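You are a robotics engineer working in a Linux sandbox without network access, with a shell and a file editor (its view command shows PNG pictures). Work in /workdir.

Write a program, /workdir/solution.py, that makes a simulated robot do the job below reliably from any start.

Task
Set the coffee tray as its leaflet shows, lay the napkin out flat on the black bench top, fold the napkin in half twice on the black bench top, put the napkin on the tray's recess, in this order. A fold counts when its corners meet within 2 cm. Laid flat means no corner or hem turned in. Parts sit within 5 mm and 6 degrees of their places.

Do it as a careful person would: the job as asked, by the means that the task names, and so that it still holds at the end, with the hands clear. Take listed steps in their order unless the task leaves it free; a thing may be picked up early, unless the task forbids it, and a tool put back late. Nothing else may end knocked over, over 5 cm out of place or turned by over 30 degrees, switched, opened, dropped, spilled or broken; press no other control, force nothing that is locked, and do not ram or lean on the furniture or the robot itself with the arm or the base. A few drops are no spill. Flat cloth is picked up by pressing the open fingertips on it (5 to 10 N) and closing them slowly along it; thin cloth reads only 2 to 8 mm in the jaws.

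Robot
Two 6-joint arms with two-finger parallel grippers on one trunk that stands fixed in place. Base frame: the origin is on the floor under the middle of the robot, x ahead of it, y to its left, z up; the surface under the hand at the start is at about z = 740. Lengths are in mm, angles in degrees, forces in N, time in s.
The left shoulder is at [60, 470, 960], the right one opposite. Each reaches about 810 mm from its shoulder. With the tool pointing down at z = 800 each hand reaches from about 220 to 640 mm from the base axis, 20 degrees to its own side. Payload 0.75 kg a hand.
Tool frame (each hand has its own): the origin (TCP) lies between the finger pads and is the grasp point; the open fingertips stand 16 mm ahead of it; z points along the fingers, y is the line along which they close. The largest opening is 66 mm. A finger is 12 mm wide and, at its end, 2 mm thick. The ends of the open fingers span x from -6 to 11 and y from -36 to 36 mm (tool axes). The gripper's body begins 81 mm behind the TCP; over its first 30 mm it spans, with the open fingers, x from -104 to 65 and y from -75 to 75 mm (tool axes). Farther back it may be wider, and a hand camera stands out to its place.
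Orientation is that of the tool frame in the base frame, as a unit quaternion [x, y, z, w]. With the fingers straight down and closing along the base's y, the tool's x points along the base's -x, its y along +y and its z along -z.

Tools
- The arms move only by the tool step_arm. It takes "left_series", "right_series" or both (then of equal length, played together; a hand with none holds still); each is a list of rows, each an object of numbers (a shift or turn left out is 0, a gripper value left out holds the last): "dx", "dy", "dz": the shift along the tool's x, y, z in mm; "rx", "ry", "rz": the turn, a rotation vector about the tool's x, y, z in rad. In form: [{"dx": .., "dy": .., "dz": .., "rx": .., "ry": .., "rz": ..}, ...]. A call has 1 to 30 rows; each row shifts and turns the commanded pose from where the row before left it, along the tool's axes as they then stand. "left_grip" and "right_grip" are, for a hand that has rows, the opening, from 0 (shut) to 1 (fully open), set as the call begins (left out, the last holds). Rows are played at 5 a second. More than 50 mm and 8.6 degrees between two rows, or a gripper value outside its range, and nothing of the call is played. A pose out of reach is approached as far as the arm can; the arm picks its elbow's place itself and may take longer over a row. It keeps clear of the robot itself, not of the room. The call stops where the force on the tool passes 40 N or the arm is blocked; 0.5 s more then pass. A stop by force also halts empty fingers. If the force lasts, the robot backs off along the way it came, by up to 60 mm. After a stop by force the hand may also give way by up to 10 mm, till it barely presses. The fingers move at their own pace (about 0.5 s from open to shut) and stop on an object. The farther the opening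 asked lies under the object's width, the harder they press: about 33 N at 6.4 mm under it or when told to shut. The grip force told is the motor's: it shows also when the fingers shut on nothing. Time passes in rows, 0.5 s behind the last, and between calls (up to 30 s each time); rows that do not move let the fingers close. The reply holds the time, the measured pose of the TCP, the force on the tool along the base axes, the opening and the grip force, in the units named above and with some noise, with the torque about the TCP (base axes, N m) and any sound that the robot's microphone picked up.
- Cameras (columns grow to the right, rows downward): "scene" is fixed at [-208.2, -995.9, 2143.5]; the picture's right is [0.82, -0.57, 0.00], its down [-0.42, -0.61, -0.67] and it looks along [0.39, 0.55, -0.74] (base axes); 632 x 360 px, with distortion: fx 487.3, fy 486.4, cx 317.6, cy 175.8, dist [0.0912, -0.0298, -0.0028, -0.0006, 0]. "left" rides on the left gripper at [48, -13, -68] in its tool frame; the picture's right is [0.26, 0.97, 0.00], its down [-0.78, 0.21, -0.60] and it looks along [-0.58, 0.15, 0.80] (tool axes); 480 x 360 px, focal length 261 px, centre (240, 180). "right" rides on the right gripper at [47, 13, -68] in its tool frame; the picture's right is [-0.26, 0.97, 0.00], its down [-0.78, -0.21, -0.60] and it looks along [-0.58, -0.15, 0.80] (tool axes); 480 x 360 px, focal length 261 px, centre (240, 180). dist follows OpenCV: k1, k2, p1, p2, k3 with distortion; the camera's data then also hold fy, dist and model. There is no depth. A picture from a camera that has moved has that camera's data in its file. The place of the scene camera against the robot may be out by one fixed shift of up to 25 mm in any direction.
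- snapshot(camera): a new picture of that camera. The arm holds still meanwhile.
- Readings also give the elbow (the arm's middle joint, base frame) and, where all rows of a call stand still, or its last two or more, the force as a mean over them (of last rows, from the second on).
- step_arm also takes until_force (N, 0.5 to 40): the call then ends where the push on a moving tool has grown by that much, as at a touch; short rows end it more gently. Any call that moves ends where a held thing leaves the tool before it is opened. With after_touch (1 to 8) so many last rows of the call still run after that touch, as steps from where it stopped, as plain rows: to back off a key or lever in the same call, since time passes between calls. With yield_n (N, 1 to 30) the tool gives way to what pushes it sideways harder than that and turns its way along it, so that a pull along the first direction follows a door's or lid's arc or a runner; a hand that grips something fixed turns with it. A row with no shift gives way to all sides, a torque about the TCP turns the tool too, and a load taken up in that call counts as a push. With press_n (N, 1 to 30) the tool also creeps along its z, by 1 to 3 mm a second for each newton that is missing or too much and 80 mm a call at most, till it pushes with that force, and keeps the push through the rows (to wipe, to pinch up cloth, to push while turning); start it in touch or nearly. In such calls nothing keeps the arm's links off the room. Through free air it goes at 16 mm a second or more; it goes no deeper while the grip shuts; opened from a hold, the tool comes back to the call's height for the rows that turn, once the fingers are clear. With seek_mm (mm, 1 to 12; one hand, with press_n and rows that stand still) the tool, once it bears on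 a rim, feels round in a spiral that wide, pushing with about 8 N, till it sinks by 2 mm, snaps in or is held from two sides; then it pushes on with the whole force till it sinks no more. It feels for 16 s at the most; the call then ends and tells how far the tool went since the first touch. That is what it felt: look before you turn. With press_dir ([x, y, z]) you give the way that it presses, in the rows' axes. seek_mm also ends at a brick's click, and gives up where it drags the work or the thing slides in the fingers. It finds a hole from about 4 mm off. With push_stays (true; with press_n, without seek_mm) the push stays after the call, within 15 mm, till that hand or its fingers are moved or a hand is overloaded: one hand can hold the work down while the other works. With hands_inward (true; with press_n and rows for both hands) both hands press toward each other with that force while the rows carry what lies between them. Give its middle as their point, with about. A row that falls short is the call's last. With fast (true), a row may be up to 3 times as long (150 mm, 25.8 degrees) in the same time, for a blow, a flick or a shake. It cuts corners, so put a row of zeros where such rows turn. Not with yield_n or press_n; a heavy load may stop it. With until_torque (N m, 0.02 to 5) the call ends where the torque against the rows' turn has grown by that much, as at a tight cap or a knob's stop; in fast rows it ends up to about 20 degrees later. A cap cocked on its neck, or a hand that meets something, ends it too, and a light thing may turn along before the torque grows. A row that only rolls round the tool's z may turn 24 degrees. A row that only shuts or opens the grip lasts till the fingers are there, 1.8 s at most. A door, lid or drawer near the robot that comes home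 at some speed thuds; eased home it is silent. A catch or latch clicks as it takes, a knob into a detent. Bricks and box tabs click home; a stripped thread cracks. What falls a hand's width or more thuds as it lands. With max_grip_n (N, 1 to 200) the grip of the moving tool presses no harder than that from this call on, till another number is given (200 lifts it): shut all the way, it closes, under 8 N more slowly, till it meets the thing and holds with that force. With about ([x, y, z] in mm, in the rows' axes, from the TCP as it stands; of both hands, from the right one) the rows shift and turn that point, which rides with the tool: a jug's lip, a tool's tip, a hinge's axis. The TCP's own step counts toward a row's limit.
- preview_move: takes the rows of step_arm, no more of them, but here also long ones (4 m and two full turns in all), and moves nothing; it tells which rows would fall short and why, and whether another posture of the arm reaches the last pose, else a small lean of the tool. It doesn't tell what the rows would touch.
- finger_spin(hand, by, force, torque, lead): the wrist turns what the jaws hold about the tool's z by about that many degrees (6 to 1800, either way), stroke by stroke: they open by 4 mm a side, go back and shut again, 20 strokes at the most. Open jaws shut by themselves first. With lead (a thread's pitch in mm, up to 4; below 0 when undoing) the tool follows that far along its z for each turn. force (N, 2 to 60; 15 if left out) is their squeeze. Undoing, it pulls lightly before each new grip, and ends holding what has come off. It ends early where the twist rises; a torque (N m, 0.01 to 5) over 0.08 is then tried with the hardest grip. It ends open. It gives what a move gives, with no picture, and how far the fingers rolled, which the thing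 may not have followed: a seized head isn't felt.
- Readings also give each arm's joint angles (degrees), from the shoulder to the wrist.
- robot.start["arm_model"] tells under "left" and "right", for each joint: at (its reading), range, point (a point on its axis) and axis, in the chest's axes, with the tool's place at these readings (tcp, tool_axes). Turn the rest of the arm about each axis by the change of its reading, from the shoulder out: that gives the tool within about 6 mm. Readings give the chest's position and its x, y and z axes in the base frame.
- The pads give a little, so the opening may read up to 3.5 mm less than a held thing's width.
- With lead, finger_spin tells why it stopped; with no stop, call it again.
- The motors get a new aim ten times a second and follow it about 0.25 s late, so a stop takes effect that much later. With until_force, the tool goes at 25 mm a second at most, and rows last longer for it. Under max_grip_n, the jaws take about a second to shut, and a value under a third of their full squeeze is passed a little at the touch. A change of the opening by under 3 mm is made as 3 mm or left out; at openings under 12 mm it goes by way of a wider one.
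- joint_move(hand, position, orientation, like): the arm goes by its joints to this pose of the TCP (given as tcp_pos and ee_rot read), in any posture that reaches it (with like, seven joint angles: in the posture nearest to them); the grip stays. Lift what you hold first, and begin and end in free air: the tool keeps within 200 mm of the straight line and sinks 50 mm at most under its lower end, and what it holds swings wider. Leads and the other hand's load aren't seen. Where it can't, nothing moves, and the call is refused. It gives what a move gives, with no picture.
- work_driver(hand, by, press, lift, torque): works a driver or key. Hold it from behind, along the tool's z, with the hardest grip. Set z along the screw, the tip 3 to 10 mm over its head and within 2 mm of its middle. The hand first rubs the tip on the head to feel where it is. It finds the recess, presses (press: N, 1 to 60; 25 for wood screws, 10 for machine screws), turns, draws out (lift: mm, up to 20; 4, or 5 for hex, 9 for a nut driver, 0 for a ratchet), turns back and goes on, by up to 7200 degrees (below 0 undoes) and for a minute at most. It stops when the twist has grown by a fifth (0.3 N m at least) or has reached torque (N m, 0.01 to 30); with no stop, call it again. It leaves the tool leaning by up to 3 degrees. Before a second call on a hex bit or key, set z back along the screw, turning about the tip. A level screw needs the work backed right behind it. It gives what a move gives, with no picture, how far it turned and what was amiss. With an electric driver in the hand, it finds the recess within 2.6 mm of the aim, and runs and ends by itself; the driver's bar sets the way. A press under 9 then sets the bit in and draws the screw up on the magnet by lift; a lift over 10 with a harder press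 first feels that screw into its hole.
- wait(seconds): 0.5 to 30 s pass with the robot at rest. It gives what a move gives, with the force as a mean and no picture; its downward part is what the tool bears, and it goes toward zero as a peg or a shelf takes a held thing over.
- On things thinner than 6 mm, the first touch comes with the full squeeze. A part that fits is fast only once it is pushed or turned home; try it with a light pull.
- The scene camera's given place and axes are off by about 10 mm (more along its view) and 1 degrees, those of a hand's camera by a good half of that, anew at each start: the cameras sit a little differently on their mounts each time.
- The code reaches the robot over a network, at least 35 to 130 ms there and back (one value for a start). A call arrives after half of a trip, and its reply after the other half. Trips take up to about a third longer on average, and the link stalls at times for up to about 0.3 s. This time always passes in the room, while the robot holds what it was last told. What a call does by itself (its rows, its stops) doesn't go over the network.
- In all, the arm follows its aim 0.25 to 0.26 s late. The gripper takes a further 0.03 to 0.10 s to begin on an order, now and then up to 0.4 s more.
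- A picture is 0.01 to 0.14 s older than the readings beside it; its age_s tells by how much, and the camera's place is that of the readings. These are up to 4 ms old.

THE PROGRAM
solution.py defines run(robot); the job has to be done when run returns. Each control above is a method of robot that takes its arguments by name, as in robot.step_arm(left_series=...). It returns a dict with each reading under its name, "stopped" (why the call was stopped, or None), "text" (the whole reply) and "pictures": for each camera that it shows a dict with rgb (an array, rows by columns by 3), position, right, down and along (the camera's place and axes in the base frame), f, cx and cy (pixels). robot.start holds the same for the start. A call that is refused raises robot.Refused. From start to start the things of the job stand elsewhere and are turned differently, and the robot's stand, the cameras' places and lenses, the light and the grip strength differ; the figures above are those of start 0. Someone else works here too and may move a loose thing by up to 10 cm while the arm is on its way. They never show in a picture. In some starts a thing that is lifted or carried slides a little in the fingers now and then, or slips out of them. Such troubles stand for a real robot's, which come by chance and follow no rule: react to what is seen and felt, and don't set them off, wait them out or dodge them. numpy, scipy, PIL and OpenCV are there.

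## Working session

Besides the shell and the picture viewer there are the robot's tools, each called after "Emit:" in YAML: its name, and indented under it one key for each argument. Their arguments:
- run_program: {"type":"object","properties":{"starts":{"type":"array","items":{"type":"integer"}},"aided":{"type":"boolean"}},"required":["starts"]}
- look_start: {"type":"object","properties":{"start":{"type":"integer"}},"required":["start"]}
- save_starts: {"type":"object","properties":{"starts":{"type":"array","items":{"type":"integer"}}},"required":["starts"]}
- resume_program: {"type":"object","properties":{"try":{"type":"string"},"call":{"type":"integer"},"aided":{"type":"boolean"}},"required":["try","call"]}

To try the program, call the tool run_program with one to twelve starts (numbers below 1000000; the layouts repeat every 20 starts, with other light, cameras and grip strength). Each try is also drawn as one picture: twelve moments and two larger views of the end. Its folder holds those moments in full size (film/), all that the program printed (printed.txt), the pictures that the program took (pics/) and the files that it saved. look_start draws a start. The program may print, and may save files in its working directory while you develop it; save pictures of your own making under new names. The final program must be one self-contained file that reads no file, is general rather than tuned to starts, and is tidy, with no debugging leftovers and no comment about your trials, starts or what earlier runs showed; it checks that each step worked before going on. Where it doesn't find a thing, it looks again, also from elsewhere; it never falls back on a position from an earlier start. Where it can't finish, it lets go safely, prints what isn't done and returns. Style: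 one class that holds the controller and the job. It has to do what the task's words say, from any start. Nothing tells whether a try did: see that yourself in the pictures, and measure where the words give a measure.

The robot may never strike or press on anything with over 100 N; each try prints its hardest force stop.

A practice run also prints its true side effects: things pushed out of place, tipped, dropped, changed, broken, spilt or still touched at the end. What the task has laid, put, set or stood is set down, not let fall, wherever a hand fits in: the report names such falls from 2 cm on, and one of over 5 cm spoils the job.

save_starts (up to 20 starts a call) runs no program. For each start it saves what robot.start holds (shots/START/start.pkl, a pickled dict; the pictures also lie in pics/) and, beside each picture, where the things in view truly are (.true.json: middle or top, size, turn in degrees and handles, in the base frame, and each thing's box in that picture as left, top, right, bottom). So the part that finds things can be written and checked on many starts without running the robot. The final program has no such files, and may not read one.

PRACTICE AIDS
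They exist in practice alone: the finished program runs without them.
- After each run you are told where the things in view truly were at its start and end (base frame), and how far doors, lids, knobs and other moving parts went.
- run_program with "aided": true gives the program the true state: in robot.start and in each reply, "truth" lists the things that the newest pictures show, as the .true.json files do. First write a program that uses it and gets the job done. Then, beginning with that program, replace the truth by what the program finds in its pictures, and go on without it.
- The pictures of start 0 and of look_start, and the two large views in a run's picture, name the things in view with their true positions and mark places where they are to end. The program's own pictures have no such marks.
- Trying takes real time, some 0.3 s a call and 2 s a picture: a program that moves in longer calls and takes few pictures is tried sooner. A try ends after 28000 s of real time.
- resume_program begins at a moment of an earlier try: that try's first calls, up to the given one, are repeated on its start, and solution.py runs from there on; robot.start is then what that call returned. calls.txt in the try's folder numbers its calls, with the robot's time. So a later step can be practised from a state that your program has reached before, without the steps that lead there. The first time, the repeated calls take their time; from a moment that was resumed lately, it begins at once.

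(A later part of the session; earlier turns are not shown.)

```bash
cd /workdir; cat src/50_napkin.py src/60_cloth.py
```

```text
    # ---------------------------------------------------------------- seeing the napkin

    def on_bench(self, u, v, height=0.0):
        """A point over the bench, counted from the near right corner of its free part."""
        return self.on_tray([BENCH_FREE[0, 0] + u, BENCH_FREE[0, 1] + v, BENCH_Z + height], self.bench)

    def napkin_view(self, view):
        """Takes the other hand and all that stands on the tray out of a picture's mask."""
        view.free = self.tray_free(view)
        other = OTHER[view.camera]
        position, axes = self.pose(other)
        for piece in self.finger_pieces(self.gap[other]) + [box_corners(*box) for box in BODY_BOXES]:
            self.blank(view, view.free, position + piece @ axes.T)
        return view

    def orange(self, view):
        """How much more orange than the bench each pixel of a picture is; against the tray's oak it takes more."""
        red, green, blue = np.moveaxis(view.rgb + 8, -1, 0)
        beside = view.free.copy()
        self.blank(view, beside, self.on_tray(box_corners([*-TRAY_HALF, BENCH_Z], [*TRAY_HALF, RIM_Z])))
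        tint = np.log(red / blue)
        grey = np.clip(np.percentile(np.append(tint[beside > 0], 0.0), 15) + 0.05, -0.2, 0.15)
        return np.where(beside > 0, 0.55 * (tint - grey), np.log(red / green) - 0.4 * grey - 0.3).astype(np.float32)

    def napkin_outline(self, views, reach_over=90.0, floor=BENCH_Z):
        """The napkin's outline, running anticlockwise; which of it is in sight; its middle; the share of it that shows."""
        grid = self.on_tray(self.level_grid(BENCH_FREE[0] - [40, reach_over], BENCH_FREE[1] + [0, 40], floor + 2, 1.0), self.bench)
        orange = np.full(grid.shape[:2], np.inf)
        self.mosaic = np.zeros(grid.shape) #DEV
        for view in views:
            seen, tint = self.from_above(view, view.free, grid) > 0.99, self.from_above(view, self.orange(view), grid)
            self.mosaic = np.where((seen & (tint < orange + 0.1))[..., None], self.from_above(view, view.rgb, grid), self.mosaic) #DEV
            orange = np.where(seen, np.minimum(orange, tint), orange)
        seen = np.isfinite(orange)
        cloth = ndimage.binary_opening(seen & (orange > 0.22), iterations=1)
        contours = cv2.findContours(cloth.astype(np.uint8), cv2.RETR_EXTERNAL, cv2.CHAIN_APPROX_NONE)[0]
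        contour = max(contours, key=cv2.contourArea, default=None)
        self.picture = np.dstack([cloth, seen, np.clip(np.where(seen, orange, 0), 0, 1)]) * 255.0, grid #DEV
        if contour is None or cv2.contourArea(contour) < 300:
            return None
        columns, rows = contour[:, 0].T
        points = ndimage.gaussian_filter1d(grid[rows, columns], 1.5, axis=0, mode="wrap")
        sighted = ndimage.binary_erosion(seen, iterations=3)[rows, columns]
        run = np.r_[0.0, np.cumsum(length(np.roll(points, -1, 0) - points))]
        even = np.arange(0, run[-1], 1.0)
        points = np.stack([np.interp(even, run[:-1], column) for column in points.T], 1)
        sighted = np.interp(even, run[:-1], sighted) > 0.99
        slices = np.cross(points, np.roll(points, -1, 0))[:, 2] / 2
        middle = at_height(slices @ (points + np.roll(points, -1, 0)) / (3 * slices.sum()), floor)
        order = slice(None, None, 1 if slices.sum() > 0 else -1)
        return Record(points=at_height_all(points[order], floor), sighted=sighted[order], middle=middle,
                      share=abs(slices.sum()) / NAPKIN ** 2)

    @staticmethod
    def napkin_corners(outline, reach=45):
        """The outline's corners, each with its tip, angle, inward direction and the straight runs beside it."""
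        points, count = outline.points, len(outline.points)
        before, after = (unit(np.roll(points, k, 0) - points) for k in (20, -20))
        bend = np.degrees(np.arctan2(np.cross(after, before)[:, 2], np.sum(before * after, 1))) % 360
        corners = []
        for index in np.flatnonzero((bend == ndimage.minimum_filter1d(bend, 31, mode="wrap")) & (bend < 140)):
            if not outline.sighted[(index + np.arange(-25, 26)) % count].all():
                continue
            sides, runs = [], []
            for way in (1, -1):
                side = points[(index + way * np.arange(5, min(300, count // 2))) % count]
                near = side[:reach - 5]
                along = np.linalg.svd(near - near.mean(0), full_matrices=False)[2][0]
                along *= np.sign(along @ (near[-1] - near[0]))
                astray = length(np.cross(side - near.mean(0), along)) > 4.0 + 0.07 * np.arange(len(side))
                sides.append((near.mean(0), along))
                runs.append(5 + int(astray.argmax() if astray.any() else len(side)))
            (a, along_a), (b, along_b) = sides
            angle = np.degrees(np.arccos(np.clip(along_a @ along_b, -1, 1)))
            meet = a + along_a * np.cross(b - a, along_b)[2] / max(np.cross(along_a, along_b)[2], 0.1)
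            tip = meet if length(meet - points[index]) < 6 else points[index]
            corners.append(Record(tip=at_height(tip, BENCH_Z), angle=angle, inward=unit(along_a + along_b), runs=runs,
                                  sides=(along_a, along_b), blunt=length(meet - points[index]), index=index))
        return corners

    @staticmethod
    def frame_of(outline):
        """The least rectangle around an outline.

        It has a middle, axes (away from the robot, and to the left), sizes along these, and corners from the near right
        one anticlockwise; `tips` are the outline's outermost points toward those corners.
        """
        axes = direction(wrap(cv2.minAreaRect(outline.points[:, :2].astype(np.float32))[2], 90) + np.array([0.0, 90.0]))
        local, signs = (outline.points - outline.middle) @ axes.T, np.array([[-1, -1], [1, -1], [1, 1], [-1, 1]])
        middle, size = outline.middle + 0.5 * (local.min(0) + local.max(0)) @ axes, np.ptp(local, axis=0)
        return Record(middle=middle, axes=axes, size=size, corners=middle + 0.5 * signs * size @ axes,
                      tips=outline.points[(local @ signs.T).argmax(0)], outward=unit(signs @ axes))

    def survey_napkin(self):
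        """The napkin's outline, seen from high above by the left hand."""
        middle, ways = (self.on_bench(215, 190), (-50, 25)) if self.gap["right"] > 20 else (self.on_bench(270, 240), (-20, 40))
        ways = sorted(ways, key=lambda way: abs(wrap(way - self.heading.get("left", 0))))
        for shift, reach_over in (([0, 0, 0], 90.0), ([-60, -90, 0], 240.0), ([30, 90, 0], 240.0)):
            views = [self.napkin_view(self.look_down("left", middle + shift, 470, way)) for way in ways]
            outline = self.napkin_outline(views, reach_over)
            self.draw("survey", outline, self.napkin_corners(outline) if outline else []); self.tell("survey %.2f" % (outline.share if outline else 0), self.on_bench(0, 0)) #DEV
            if outline and outline.share > 0.06:
                return outline
        raise self.Trouble("the napkin is not to be seen")

    def outline_near(self, hand, place, distance=270.0):
        """The part of the napkin's outline that a hand sees from near a place."""
        target = place - 20 * unit(at_height(place - self.shoulder(hand), 0))
        outline = self.napkin_outline([self.napkin_view(self.look_down(hand, target, distance))])
        self.draw("near" + hand[0], outline, self.napkin_corners(outline) if outline else [], [place]); self.tell("near", self.on_bench(0, 0)) #DEV
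        return outline

    def folded_outline(self, hand, place, distance):
        """The whole outline of the folded napkin, from two close pictures or, if it lies elsewhere, from more."""
        self.use(hand)
        for _ in range(3):
            outward = bearing(place - self.shoulder(hand))
            views = [self.napkin_view(self.look_down(hand, place, distance, outward + aside)) for aside in (-35, 35)]
            outline = self.napkin_outline(views, 240.0, place[2])
            self.draw("folded", outline); self.tell("folded", self.on_bench(0, 0)) #DEV
            if outline and outline.sighted.mean() > 0.93 and length(outline.middle - place) < 70:
                return outline
            place, distance = (outline.middle if outline else place), distance + 50
        self.use("left")
        return self.survey_napkin()

    # ---------------------------------------------------------------- handling cloth

    def tip(self, hand):
        position, axes = self.pose(hand)
        return position + axes @ TIP

    def leaning(self, hand, tip, heading):
        """Tool pose with the fingertips at `tip`, or short of it and higher, leaning no more than reach and hold ask for."""
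        outward, slant = bearing(tip - self.shoulder(hand)), 28 * (hand == "right" and self.caught)
        roll, in_recess = np.clip(outward - heading, -162, 162), np.all(np.abs(self.to_tray(tip)[:2]) < TRAY_HALF)
        for short in np.arange(0.0, 300.0, 5.0):
            near, steepest = tip - short * direction(outward) + min(short, 40) * UP, np.inf
            for lean in np.arange(20.0, 95.0, 3.0) if short else sorted(np.arange(-40.0, 95.0), key=lambda a: abs(a - slant)):
                axes = tool_axes(outward, lean) @ turn("z", roll)
                q = self.joints_for(hand, near - axes @ TIP, axes)
                if lean < steepest and q[1] < JOINT_HIGH[1] - 3 and 32 < q[2] < 150 and abs(q[3]) < 90 and 16 < q[4] < 112:
                    if lean < 20 or self.clearance(near - axes @ TIP, axes, 0, (), in_recess and not short) > 4:
                        return near - axes @ TIP, axes
                    steepest = lean
        return tip - axes @ TIP, axes

    def steady(self, paths):
        """Smooths joint paths over a hanging cloth's period, so that they do not set it swinging."""
        weights = np.convolve(np.full(5, 0.2), np.full(4, 0.25))
        padded = {hand: np.array([self.joints(hand)] * 7 + path + path[-1:] * 7) for hand, path in paths.items()}
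        return {hand: list(np.stack([np.convolve(q, weights, "valid") for q in path.T], 1)) for hand, path in padded.items()}

    def carry(self, ways, step=26.0, **options):
        """Leads one hand or both along waypoints, each a point and the bearing in which the held cloth leaves it."""
        marks = {}
        for hand, way in ways.items():
            rows = [np.r_[self.tip(hand), self.heading[hand]]]
            for point, inward in way:
                heading = rows[-1][3] + wrap(inward + self.twist[hand] - rows[-1][3])
                roll = heading - bearing(point - self.shoulder(hand))
                rows.append(np.r_[point, heading - 360 * np.sign(roll) * (abs(roll) > 205)])
            marks[hand] = np.array(rows)
        moves = np.array([np.diff(m, axis=0) for m in marks.values()])
        counts = np.maximum(length(moves[..., :3]) / step, np.abs(moves[..., 3]) / 7.0).max(0)
        times = np.concatenate([k + np.arange(1, n + 1) / n for k, n in enumerate(np.ceil(counts + 1e-6))])
        paths = {}
        for hand, m in marks.items():
            samples = np.stack([np.interp(times, np.arange(len(m)), column) for column in m.T], 1)
            first = self.pose(hand)[1]
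            rest = spin_vector(self.leaning(hand, m[0, :3], m[0, 3])[1].T @ first)
            paths[hand] = []
            for t, row in zip(times, samples):
                position, axes = self.leaning(hand, row[:3], row[3])
                tip, axes = position + axes @ TIP, axes @ spin(rest * max(0.0, 1 - t))
                paths[hand].append(self.joints_for(hand, tip - axes @ TIP, axes))
            self.heading[hand] = m[-1, 3]
        return self.follow(self.steady(paths), **options)

    def pivot(self, hand, axes):
        """Turns the tool about its fingertips."""
        tip, start = self.tip(hand), self.pose(hand)[1]
        rotation = spin_vector(axes @ start.T)
        turns = [spin(k * rotation) @ start for k in np.linspace(0, 1, int(length(rotation) / 7) + 2)[1:]]
        return self.follow({hand: [self.joints_for(hand, tip - now @ TIP, now) for now in turns]}, rest=3)

    def pinch_pose(self, hand, point, line, either_way=True):
        """Heading and tool orientation, with level jaws, that reach a point on the bench; nearly along `line`."""
        outward = bearing(point - self.shoulder(hand))
        best = None
        for change, reverse in itertools.product(sorted(range(-90, 91, 6), key=abs), (0, 180)[:1 + either_way]):
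            aside = wrap(line + change + reverse - outward)
            for tilt in sorted(range(-45, 52, 3), key=abs) if abs(aside) < 145 else ():
                axes, cost = tool_axes(outward + aside, tilt), abs(tilt) + 0.5 * abs(change) + 20 * (either_way and abs(aside) > 90)
                if best is not None and cost >= best[0]:
                    break
                at = point - axes @ TIP
                if (all(self.reaches(hand, at + z * UP, axes, 3) for z in (0, 30)) and self.room_beside(hand, at, axes) > 12
                        and self.clearance(at, axes, 46, (), point[2] > BENCH_Z + 3) > 5):
                    best = cost, outward + aside, axes
        return best and best[1:]

    def hover(self, hand, point, axes, gap, height=12.0):
        """Brings the fingertips down to just over a point on the bench."""
        at = point - axes @ TIP
        if length((self.tip(hand) - point)[:2]) > 60 or length(spin_vector(self.pose(hand)[1].T @ axes)) > 25:
            self.swing_to(hand, at + 50 * UP - 30 * axes[:, 2], axes, gap=gap)
        self.line_to(hand, at + (height + 14) * UP, axes, gap=gap)
        self.line_to(hand, at + (height + 1) * UP, axes, step=8, rest=2)
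        self.settle(hand, at + height * UP, axes, TIP, within=(2.0, max(1.0, height / 3), 1.0), tries=4)

    def touch_down(self, hand, point, axes, gap, force):
        """Presses the fingertips on a point of the cloth."""
        self.hover(hand, point, axes, gap)
        self.line_to(hand, point + 3 * UP - axes @ TIP, axes, step=5)
        return self.bear_down(hand, force, point[2] + 2)

    def slide(self, hand, shift, force=0.0, step=10.0, **options):
        """Moves the fingertips level by `shift`, bearing down with the given force."""
        start = self.pose(hand)
        path = self.straight(hand, start, (start[0] + shift, start[1]), step)
        return self.follow({hand: [q + self.give(hand, q, -force * UP) for q in path]}, **options)

    def press_on(self, hand, point, inward, gap, press, either_way=True):
        """Presses the open fingertips on the cloth, so that the pleat between them will run along the bearing `inward`."""
        pose = self.pinch_pose(hand, point, inward, either_way)
        if pose is not None:
            self.heading[hand], axes = pose
            self.twist[hand] = wrap(pose[0] - inward)
            self.touch_down(hand, point, axes, gap, press)
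            self.log("press", hand, self.gap[hand], self.tip(hand) - point, self.reply[hand + "_ft_force"], round(inward), round(self.heading[hand]), round(np.degrees(np.arccos(-axes[2, 2])))) #DEV
        return pose is not None

    def gather(self, hands):
        """Closes the pressing fingertips slowly, then firmly; tells whether they hold a pleat."""
        for force in (7, 200):
            self.play({hand: [self.inverse(hand, *self.command[hand])] for hand in hands}, gap=0, max_grip_n=force)
            self.log("soft" if force < 10 else "firm", *[(hand, self.gap[hand]) for hand in hands]) #DEV
        return all(0.9 < self.gap[hand] < 15 for hand in hands)

    def pinch(self, hand, point, inward, gap=36.0, press=6.0):
        return self.press_on(hand, point, inward, gap, press) and self.gather([hand])

    def holds_cloth(self, hand):
        return 0.15 < self.gap[hand] < 15

    def let_go(self, hand, gap=36.0):
        """Opens the fingers and draws them off the cloth."""
        self.set_gap(hand, gap)
        position, axes = self.pose(hand)
        self.line_to(hand, position + [0, 0, 50] - 30 * axes[:, 2])

    def ease_off(self, hands, gap=36.0, floor=BENCH_Z):
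        """Lets go of cloth that lies down: the fingertips press as they open, which spreads their pleat again."""
        for hand in hands:
            self.bear_down(hand, 3.0, floor + 4)
            self.set_gap(hand, gap)
        for hand in hands:
            position, axes = self.pose(hand)
            self.line_to(hand, position + 20 * UP - 5 * axes[:, 2], step=8)
            self.line_to(hand, position + 35 * UP - 60 * axes[:, 2])

    def trail(self, hand):
        """Lays the napkin, which hangs from one hand, down along the free bench."""
        self.set_gap(OTHER[hand], OPENING)
        self.use(hand)
        if hand == "left":
            way = [(self.on_bench(130, 140, 380), -135.0), (self.on_bench(290, 310, 8), -135.0)]
        else:
            way = [(self.on_bench(*self.home(), z) + run * direction(30), 30.0) for run, z in ((self.farthest(30), 330), (0, 8))]
        self.carry({hand: way}, rest=1)

    def put_down(self, hands=("left", "right")):
        """Sets down what these hands still hold of the napkin; the right hand then goes out of the way."""
        for _ in range(2):
            holding = [hand for hand in SIDE if self.holds_cloth(hand)]
            if any(self.tip(hand)[2] > BENCH_Z + 45 for hand in holding if hand in hands):
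                self.log("ALOFT", holding) #DEV
                if len(holding) == 2:
                    self.lay_down(1, length(self.tip("left") - self.tip("right")) - 5)
                else:
                    self.trail(holding[0])
        for hand in hands:
            if self.gap[hand] < 20:
                if self.holds_cloth(hand) and self.tip(hand)[2] < BENCH_Z + 20:
                    self.ease_off([hand])
                else:
                    self.let_go(hand)
        if "right" in hands:
            self.caught = False
            self.park("right")

    def drag(self, point, shift, skim=0.0, hand="left"):
        """Draws the napkin along by the shut fingertips, which first skim up to `point` over it."""
        way = unit(shift)
        poses = [self.pinch_pose(hand, place, bearing(way)) for place in (point - skim * way, point + shift)]
        if None in poses:
            return False
        self.heading[hand], axes = max(poses, key=lambda pose: pose[1][2, 2])
        self.hover(hand, point - skim * way, axes, 0, 4.0 if skim else 12.0)
        self.line_to(hand, point + 3 * UP - axes @ TIP, axes, step=10, rest=1)
        self.bear_down(hand, 4.0, point[2] + 2)
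        self.slide(hand, shift, 4.0, rest=1)
        self.line_to(hand, self.pose(hand)[0] + 45 * UP)
        return True

    def shift_napkin(self, outline, shift, veer=0.0, hand="left", floor=BENCH_Z):
        """Draws the napkin along by the edge that leads, so far beside its middle that it turns by about `veer`."""
        way, offsets = unit(shift), outline.points - outline.middle
        inertia = 0.146 * outline.share * NAPKIN ** 2
        lever = np.clip(np.radians(veer) * inertia / length(shift), -100, 100)
        aside = np.where(offsets @ way > 0, np.abs(np.cross(offsets, way)[:, 2] - lever), np.inf)
        offset = offsets[aside.argmin()]
        offset = offset - 22 * unit(offset)
        stroke = shift + lever * length(shift) / inertia * np.cross(UP, offset)
        return self.drag(at_height(outline.middle + offset, floor), stroke, hand=hand)
```

```bash
cd /workdir; cat src/65_spread.py
```

```text
    # ---------------------------------------------------------------- taking hold of the napkin

    @staticmethod
    def corner_flaw(corner):
        """How unlike a true, flat corner of the napkin a corner of its outline is."""
        return min(abs(corner.angle - 89) + 3 * corner.blunt + 0.4 * max(0, 90 - min(corner.runs)), 70)

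    @staticmethod
    def hold_point(corner, deeper=0.0):
        """Where both fingers land on the cloth at a corner."""
        return corner.tip + (np.clip(28 / np.tan(np.radians(corner.angle / 2)), 28, 36) + deeper) * corner.inward

    def within_reach(self, hand, corner, askew=90.0):
        pose = self.pinch_pose(hand, self.hold_point(corner), bearing(corner.inward))
        return pose is not None and abs(wrap(pose[0] - bearing(corner.inward), 180)) <= askew

    def corner_near(self, outline, spot):
        return min(self.napkin_corners(outline), key=lambda c: length(c.tip - spot) + self.corner_flaw(c), default=None)

    def take_corner(self, hand, place, wider=0):
        """Looks at a place from near by, and pinches the napkin at the corner that lies there."""
        for attempt in range(3):
            outline = self.outline_near(hand, place, 270 + 30 * attempt)
            corners = [c for c in self.napkin_corners(outline) if length(c.tip - place) < 45] if outline else []
            corners = [c for c in corners if self.within_reach(hand, c)]
            if corners:
                corner = min(corners, key=lambda c: length(c.tip - place) + 0.3 * self.corner_flaw(c))
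                place = corner.tip
                self.log("corner", hand, (corner.tip - self.on_bench(0, 0))[:2].round(), round(corner.angle), corner.runs, round(self.corner_flaw(corner))) #DEV
                if self.pinch(hand, self.hold_point(corner, wider), bearing(corner.inward), 36 + wider, 8 + attempt):
                    return True
                self.let_go(hand)
                wider += 4
        return False

    def take_two_corners(self, outline, toward):
        """Pinches the near right corner with the right hand, and with the left the corner that lies that way from it."""
        first = self.corner_near(outline, self.on_bench(0, 20))
        second = self.corner_near(outline, first.tip + NAPKIN * direction(toward))
        if not 150 < length(second.tip - first.tip) < NAPKIN + 25:
            return False
        self.use("right")
        return self.take_corner("right", first.tip) and self.take_corner("left", second.tip)

    def home(self):
        """The place on the bench (u, v) where the right hand best holds the napkin's near right corner."""
        v = np.clip(95 - self.on_bench(0, 0)[1], 30, 85)
        return min(45, v - 4), v

    def lift_napkin(self, outline, folded=False):
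        """Hangs the napkin up high from the left hand: by its cleanest corner, its loose one if folded, or else its middle.

        The hold lies a little off the diagonal, which will make the upper half the larger when it is laid down across.
        """
        corners, frame = sorted(self.napkin_corners(outline), key=self.corner_flaw), self.frame_of(outline)
        holds = [(frame.tips[2] - 34 * frame.outward[2], bearing(-frame.outward[2]))] * folded
        holds += [(self.hold_point(c) + min(14, c.runs[1] / 4) * c.sides[1], bearing(c.inward)) for c in corners]
        holds = [hold for hold in holds if self.pinch_pose("left", *hold)][:2] + [(outline.middle, -45.0)]
        top = self.on_bench(100, np.clip(155 - self.on_bench(0, 0)[1], 45, 150), 680)
        for point, inward in holds:
            self.log("kite", (point - self.on_bench(0, 0))[:2].round()); self.tell("from", point) #DEV
            if self.pinch("left", point, inward, 36, 8):
                self.carry({"left": [(point + 70 * UP, inward), (at_height(0.5 * (point + top), BENCH_Z + 400), inward),
                                     (top, -100.0)]}, step=32, rest=3)
                if self.holds_cloth("left"):
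                    return True
            self.let_go("left")
        return False

    def lowest_corner(self):
        """Where the napkin's lowest corner hangs under the left hand, as the right hand sees it from two sides; or None."""
        top, slabs, offsets = self.tip("left"), [], []
        for aside in (22, -22):
            axes = tool_axes(bearing(top - self.shoulder("right")) + aside, 48)
            self.swing_to("right", self.aim("right", top - 300 * UP, 310, axes), axes, gap=OPENING, rest=3)
            view = self.snap("right")
            across = np.cross(UP, unit(at_height(top - view.eye, 0)))
            grid = top - np.arange(80.0, 460.0)[:, None, None] * UP + np.arange(-150.0, 150.0)[:, None] * across
            red, green, blue = np.moveaxis(self.from_above(view, view.rgb * view.free[..., None], grid) + 8, -1, 0)
            cloth = ndimage.binary_opening((np.log(red / green) > 0.2) & (np.log(red / blue) > 0.3), iterations=1)
            labels = ndimage.label(cloth)[0]
            sizes = np.bincount(labels[:60].ravel(), minlength=2)[1:]
            rows, columns = np.nonzero(labels == 1 + sizes.argmax())
            self.draw_air(view, grid, rows, columns) #DEV
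            if sizes.max() < 400:
                return None
            low = rows > rows.max() - 22
            ray = unit(grid[rows.max() - 16, int(columns[low].mean())] - view.eye)
            slabs.append(np.eye(3) - np.outer(ray, ray))
            offsets.append(slabs[-1] @ view.eye)
        point = np.linalg.solve(sum(slabs), sum(offsets))
        self.log("lowest", (point - top).round(), round(length(slabs[0] @ point - offsets[0]), 1)); self.tell("low", point) #DEV
        return point if length((point - top)[:2]) < 120 and length(slabs[0] @ point - offsets[0]) < 12 else None

    def level_hold(self, point):
        """A nearly level orientation in which the right hand reaches a point in the air, and its heading; or None."""
        outward = bearing(point - self.shoulder("right"))
        for tilt, aside in itertools.product((90, 82, 74), (32, 24, 16, 0)):
            axes = tool_axes(outward + aside, tilt)
            if all(self.reaches("right", point + off, axes, 4) for off in (0, -55 * UP, -55 * UP - 50 * axes[:, 2])):
                return axes, outward + aside
        return None

    def catch_corner(self):
        """Takes the hanging napkin's lowest corner with the right hand, whose open jaws rise round it."""
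        for aside in (40, -80, 40, 0):
            point, top = self.lowest_corner(), self.tip("left")
            inward = self.heading["left"] - self.twist["left"]
            hold = point is not None and self.level_hold(point)
            if hold:
                (axes, self.heading["right"]), self.twist["right"] = hold, 0.0
                at = point - 5 * axes[:, 2]
                self.swing_to("right", at - 55 * UP - 50 * axes[:, 2], axes)
                self.line_to("right", at - 45 * UP, axes)
                self.line_to("right", at, axes, step=14, rest=2)
                self.settle("right", at, axes, within=(4.0, 3.0, 5.0), tries=1)
                self.set_gap("right", 0)
                self.log("caught", self.gap["right"], (self.pose("right")[0] - at).round(1), round(length(self.tip("left") - at)), self.joints("right").round()); self.tell("caught", at) #DEV
                self.caught = self.holds_cloth("right")
                if self.caught:
                    return True
                self.line_to("right", at - 55 * UP - 50 * axes[:, 2], axes, gap=OPENING)
            if point is not None and not hold:
                top, aside = top + 25 * unit(at_height(self.shoulder("right") - top, 0)) - max(point[2] - BENCH_Z - 330, 0) * UP, 0
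            self.carry({"left": [(top, inward + aside)]}, rest=3)
        return False

    def take_outermost(self, outline, way):
        """Pinches with the left hand the corner that stands out farthest along a bearing."""
        anchor = at_height(self.tip("right"), BENCH_Z)
        corners = [c for c in self.napkin_corners(outline) if length(c.tip - anchor) > 165 and self.within_reach("left", c)]
        corners.sort(key=lambda c: 0.7 * self.corner_flaw(c) - c.tip @ direction(way) + max(length(c.tip - anchor) - 295, 0))
        self.draw("holds", outline, corners, marks=[c.tip for c in corners[:1]]) #DEV
        return bool(corners) and self.take_corner("left", corners[0].tip)

    # ---------------------------------------------------------------- laying the napkin flat

    def hoist(self, spacing, stroke, inward):
        """Lifts the napkin with both hands, and leads the right hand through a stroke with the left one beside it.

        A row of the stroke holds u, v, the height and the bearing of the left hand.  `inward` gives, for the right and
        the left hand, the angle from that bearing at which the cloth leaves it.
        """
        left, right = self.tip("left"), self.tip("right")
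        line = stroke[0][3] + wrap(bearing(left - right) - stroke[0][3]) * (length((left - right)[:2]) > 130)
        first = np.r_[(right - self.on_bench(0, 0))[:2], stroke[0][2], line]
        ways = {"right": [], "left": []}
        for u, v, z, line in [*np.linspace(first, stroke[0], 2 + int(abs(line - stroke[0][3]) / 25)), *stroke[1:]]:
            position, axes = self.leaning("right", self.on_bench(u, v, z), line + inward[0] + self.twist["right"])
            ways["right"].append((position + axes @ TIP, line + inward[0]))
            ways["left"].append((position + axes @ TIP + spacing * direction(line), line + inward[1]))
        self.carry(ways, rest=1)
        return all(map(self.holds_cloth, SIDE))

    def farthest(self, way):
        """How far from its home the right hand can carry the hanging napkin along a bearing."""
        for run in range(330, 0, -10):
            tip = self.on_bench(*self.home(), 300) + run * direction(way)
            if length(tip - self.shoulder("right")) < 792:
                return run

    def stretch(self, side):
        """Hangs the napkin between the hands and draws them apart until it is taut; gives their distance then, or None."""
        (u, v), line = self.home(), 64.0
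        spans, pulls = [length(self.tip("left") - self.tip("right")) - 22], []
        self.hoist(spans[0], [(u + 30, v + 10, 330, line)], (-30.0 * side, -150.0 * side))
        while all(map(self.holds_cloth, SIDE)):
            self.slide("left", 12 * direction(line), step=6, rest=1)
            pulls.append(-direction(line) @ self.reply["left_ft_force"])
            spans.append(length(self.tip("left") - self.tip("right")))
            self.log("pull", round(spans[-1]), round(pulls[-1], 1), round(direction(line) @ self.reply["right_ft_force"], 1), *self.gap.values()) #DEV
            if spans[-1] > 336 or len(pulls) > 1 and (spans[-1] - spans[-2] < 7 or pulls[-1] > np.median(pulls[:-1]) + 2):
                self.tell("taut", self.tip("right")) #DEV
                return spans[-1] - 4
        return None

    def lay_down(self, side, span):
        """Lays the napkin down toward the robot (side 1) or the tray (side -1); gives the bearing of the line between the hands.

        The right hand holds the near right corner, and the left one a place `span` from it.
        """
        (u, v), splay = self.home(), np.interp(span, (280, 350), (45.0, 17.0))
        drop = np.interp(span, (120, 256, 340), (350, 295, 230))
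        if side > 0:
            v = np.clip(330 - span * direction(45 + splay)[1], 25, v)
            first, last = np.array([[u + min(self.farthest(0), drop + 15), v, 45 + splay], [u, v, 45 + splay]])
            low = max(drop - first[0] + u, 6.0)
            ending = [(0.1, 12), (0, 6)] if low < 40 else [(0, low), (0, 25)]
        else:
            far = min(v + self.farthest(90), 290)
            near = np.clip(far - drop - 15, -50, v)
            line = max(np.interp(span, (310, 350), (25.0, 35.0)), np.degrees(np.arcsin(np.clip((80 - near) / span, 0, 1))))
            first, last = np.array([[u - 10, far, line + np.clip(0.3 * (drop + 15 - far + near), 0, 25)], [60, near, line]])
            ending = [(0.12, 55), (0, 50)]
        self.log("LAY", "toward" if side > 0 else "sideways", round(span), *self.gap.values()) #DEV
        stroke = [(0.8, drop + 30), (1, drop + 8), (1, drop), (1, drop - 5), (0.83, drop - 55), *ending]
        self.hoist(span, [np.insert(last + share * (first - last), 2, z) for share, z in stroke], (-side * splay, side * (splay - 180)))
        if ending[-1][1] > 15:
            onward = 20 * direction(last[2] + 90 * side)
            self.carry({"left": [(at_height(self.tip("left"), BENCH_Z + 8) + onward, self.heading["left"] - self.twist["left"])]})
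        self.tell("laid", self.on_bench(0, 0)) #DEV
        return last[2]

    def open_out(self):
        """From the hold on one corner, lays the napkin down folded across, takes a neighbouring corner and lays it out."""
        span = self.stretch(-1)
        for again in (False, True):
            if span and (span > 315 or not again):
                line = self.lay_down(-1, span)
                self.put_down(["left"])
                span = self.take_outermost(self.survey_napkin(), line + np.interp(span, (280, 350), (125, 90))) and self.stretch(1)
        if span:
            self.lay_down(1, span)

    def faults(self, outline):
        """For each corner from the near right one anticlockwise, and the hem after it: above 1 where it is not flat."""
        tips, corners = self.frame_of(outline).tips, []
        hems = length(np.roll(tips, -1, 0) - tips)
        local = outline.points[:, None] - tips
        along = unit(np.roll(tips, -1, 0) - tips)
        inside, share = np.cross(along, local)[..., 2], np.sum(along * local, -1) / hems
        sags = np.where((inside < 70) & (share > 0.25) & (share < 0.75), inside, 0).max(0)
        for tip in tips:
            corner = self.corner_near(outline, tip)
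            corners.append(max(abs(corner.angle - 89) / 18, corner.blunt / 9) if corner and length(corner.tip - tip) < 15 else 2.5)
        self.log("faults %.2f" % outline.share, np.round(corners, 1), hems.round(), sags.round(), length(tips[:2] - tips[2:]).round()) #DEV
        return np.array([corners, np.maximum((NAPKIN - hems) / 19, sags / 10)])

    def untuck(self, frame, k):
        """Lifts a corner from well inside, so that what is turned under it drops, and trails it inward."""
        outward, inward = frame.outward[k], bearing(-frame.outward[k])
        flap = max((frame.corners[k] - frame.tips[k]) @ outward, 0)
        depth = max(flap + 32, 62)
        point, hang = frame.corners[k] - (flap + depth) * outward, depth + max(flap, 20)
        self.log("UNTUCK", k, round(flap)); self.tell("tucked", self.on_bench(0, 0)) #DEV
        if self.pinch("left", point, inward, 38, 7):
            self.carry({"left": [(point + (z * hang + 6) * UP - run * hang * outward, inward)
                                 for run, z in ((0, 0.9), (0, 0.88), (0.2, 0.55), (0.7, 0))]}, step=16, rest=1)
            self.tell("trailed", self.on_bench(0, 0)) #DEV
        self.put_down(["left"])

    def smooth_out(self, outline):
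        """Draws the napkin's corners outward one by one; gives its outline, and whether it lies flat."""
        worked, least, lifted = np.zeros(4), np.inf, None
        while True:
            corners, hems = faults = self.faults(outline)
            least = np.minimum(least, faults)
            edges = self.to_tray(outline.points, self.bench)[:, :2].min(0) - BENCH_FREE[0]
            if least.max() < 1 and faults.max() < 1.3 and outline.share > 0.945 and edges[0] > -12 and edges[1] > -3:
                return outline, True
            if lifted is None and (least[1].max() > max(4.3 - 0.6 * worked.sum(), 1.2) or worked.sum() > 6):
                return outline, False
            frame = self.frame_of(outline)
            short = np.sqrt(2) * NAPKIN - length(frame.tips - np.roll(frame.tips, 2, 0))
            need = np.minimum(corners, 2.5) + 0.5 * (hems + np.roll(hems, 1)) + short / 18
            k = int(np.argmax(need - 1.2 * worked)) if lifted is None else lifted
            if lifted is None and worked[k] == 1 and worked.sum() > 1:
                self.untuck(frame, k)
                lifted = k
            else:
                stroke = np.clip(0.8 * short[k] + 8, 26, 45 if lifted is None else 90)
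                ends = self.to_tray(frame.tips + (stroke - 6) * frame.outward, self.bench)[:, :2] - BENCH_FREE[0]
                cramped = (ends[:, 0] < -8) | (ends[:, 1] < 2) | (ends[:, 1] > 380)
                for j in sorted((k + np.array([0, 2, 1, 3])) % 4, key=lambda j: cramped[j]):
                    if self.drag(frame.tips[j] - 16 * frame.outward[j], stroke * frame.outward[j], 30.0):
                        break
                self.log("DRAG", k, j, need.round(1), cramped * 1, round(stroke)) #DEV
                worked[j] += 1
                lifted = None
            outline = self.survey_napkin()

    def lay_flat(self, folded):
        """Works the napkin until it lies flat, and gives its outline."""
        for cycle in range(12):
            self.put_down()
            outline = self.survey_napkin()
            self.mark("c%d" % self.robot.n) #DEV
            if outline.share > 0.72:
                outline, flat = self.smooth_out(outline)
                if flat:
                    return outline
            if self.lift_napkin(outline, folded and cycle == 0) and self.catch_corner():
                self.open_out()
        raise self.Trouble("the napkin could not be laid flat")
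```

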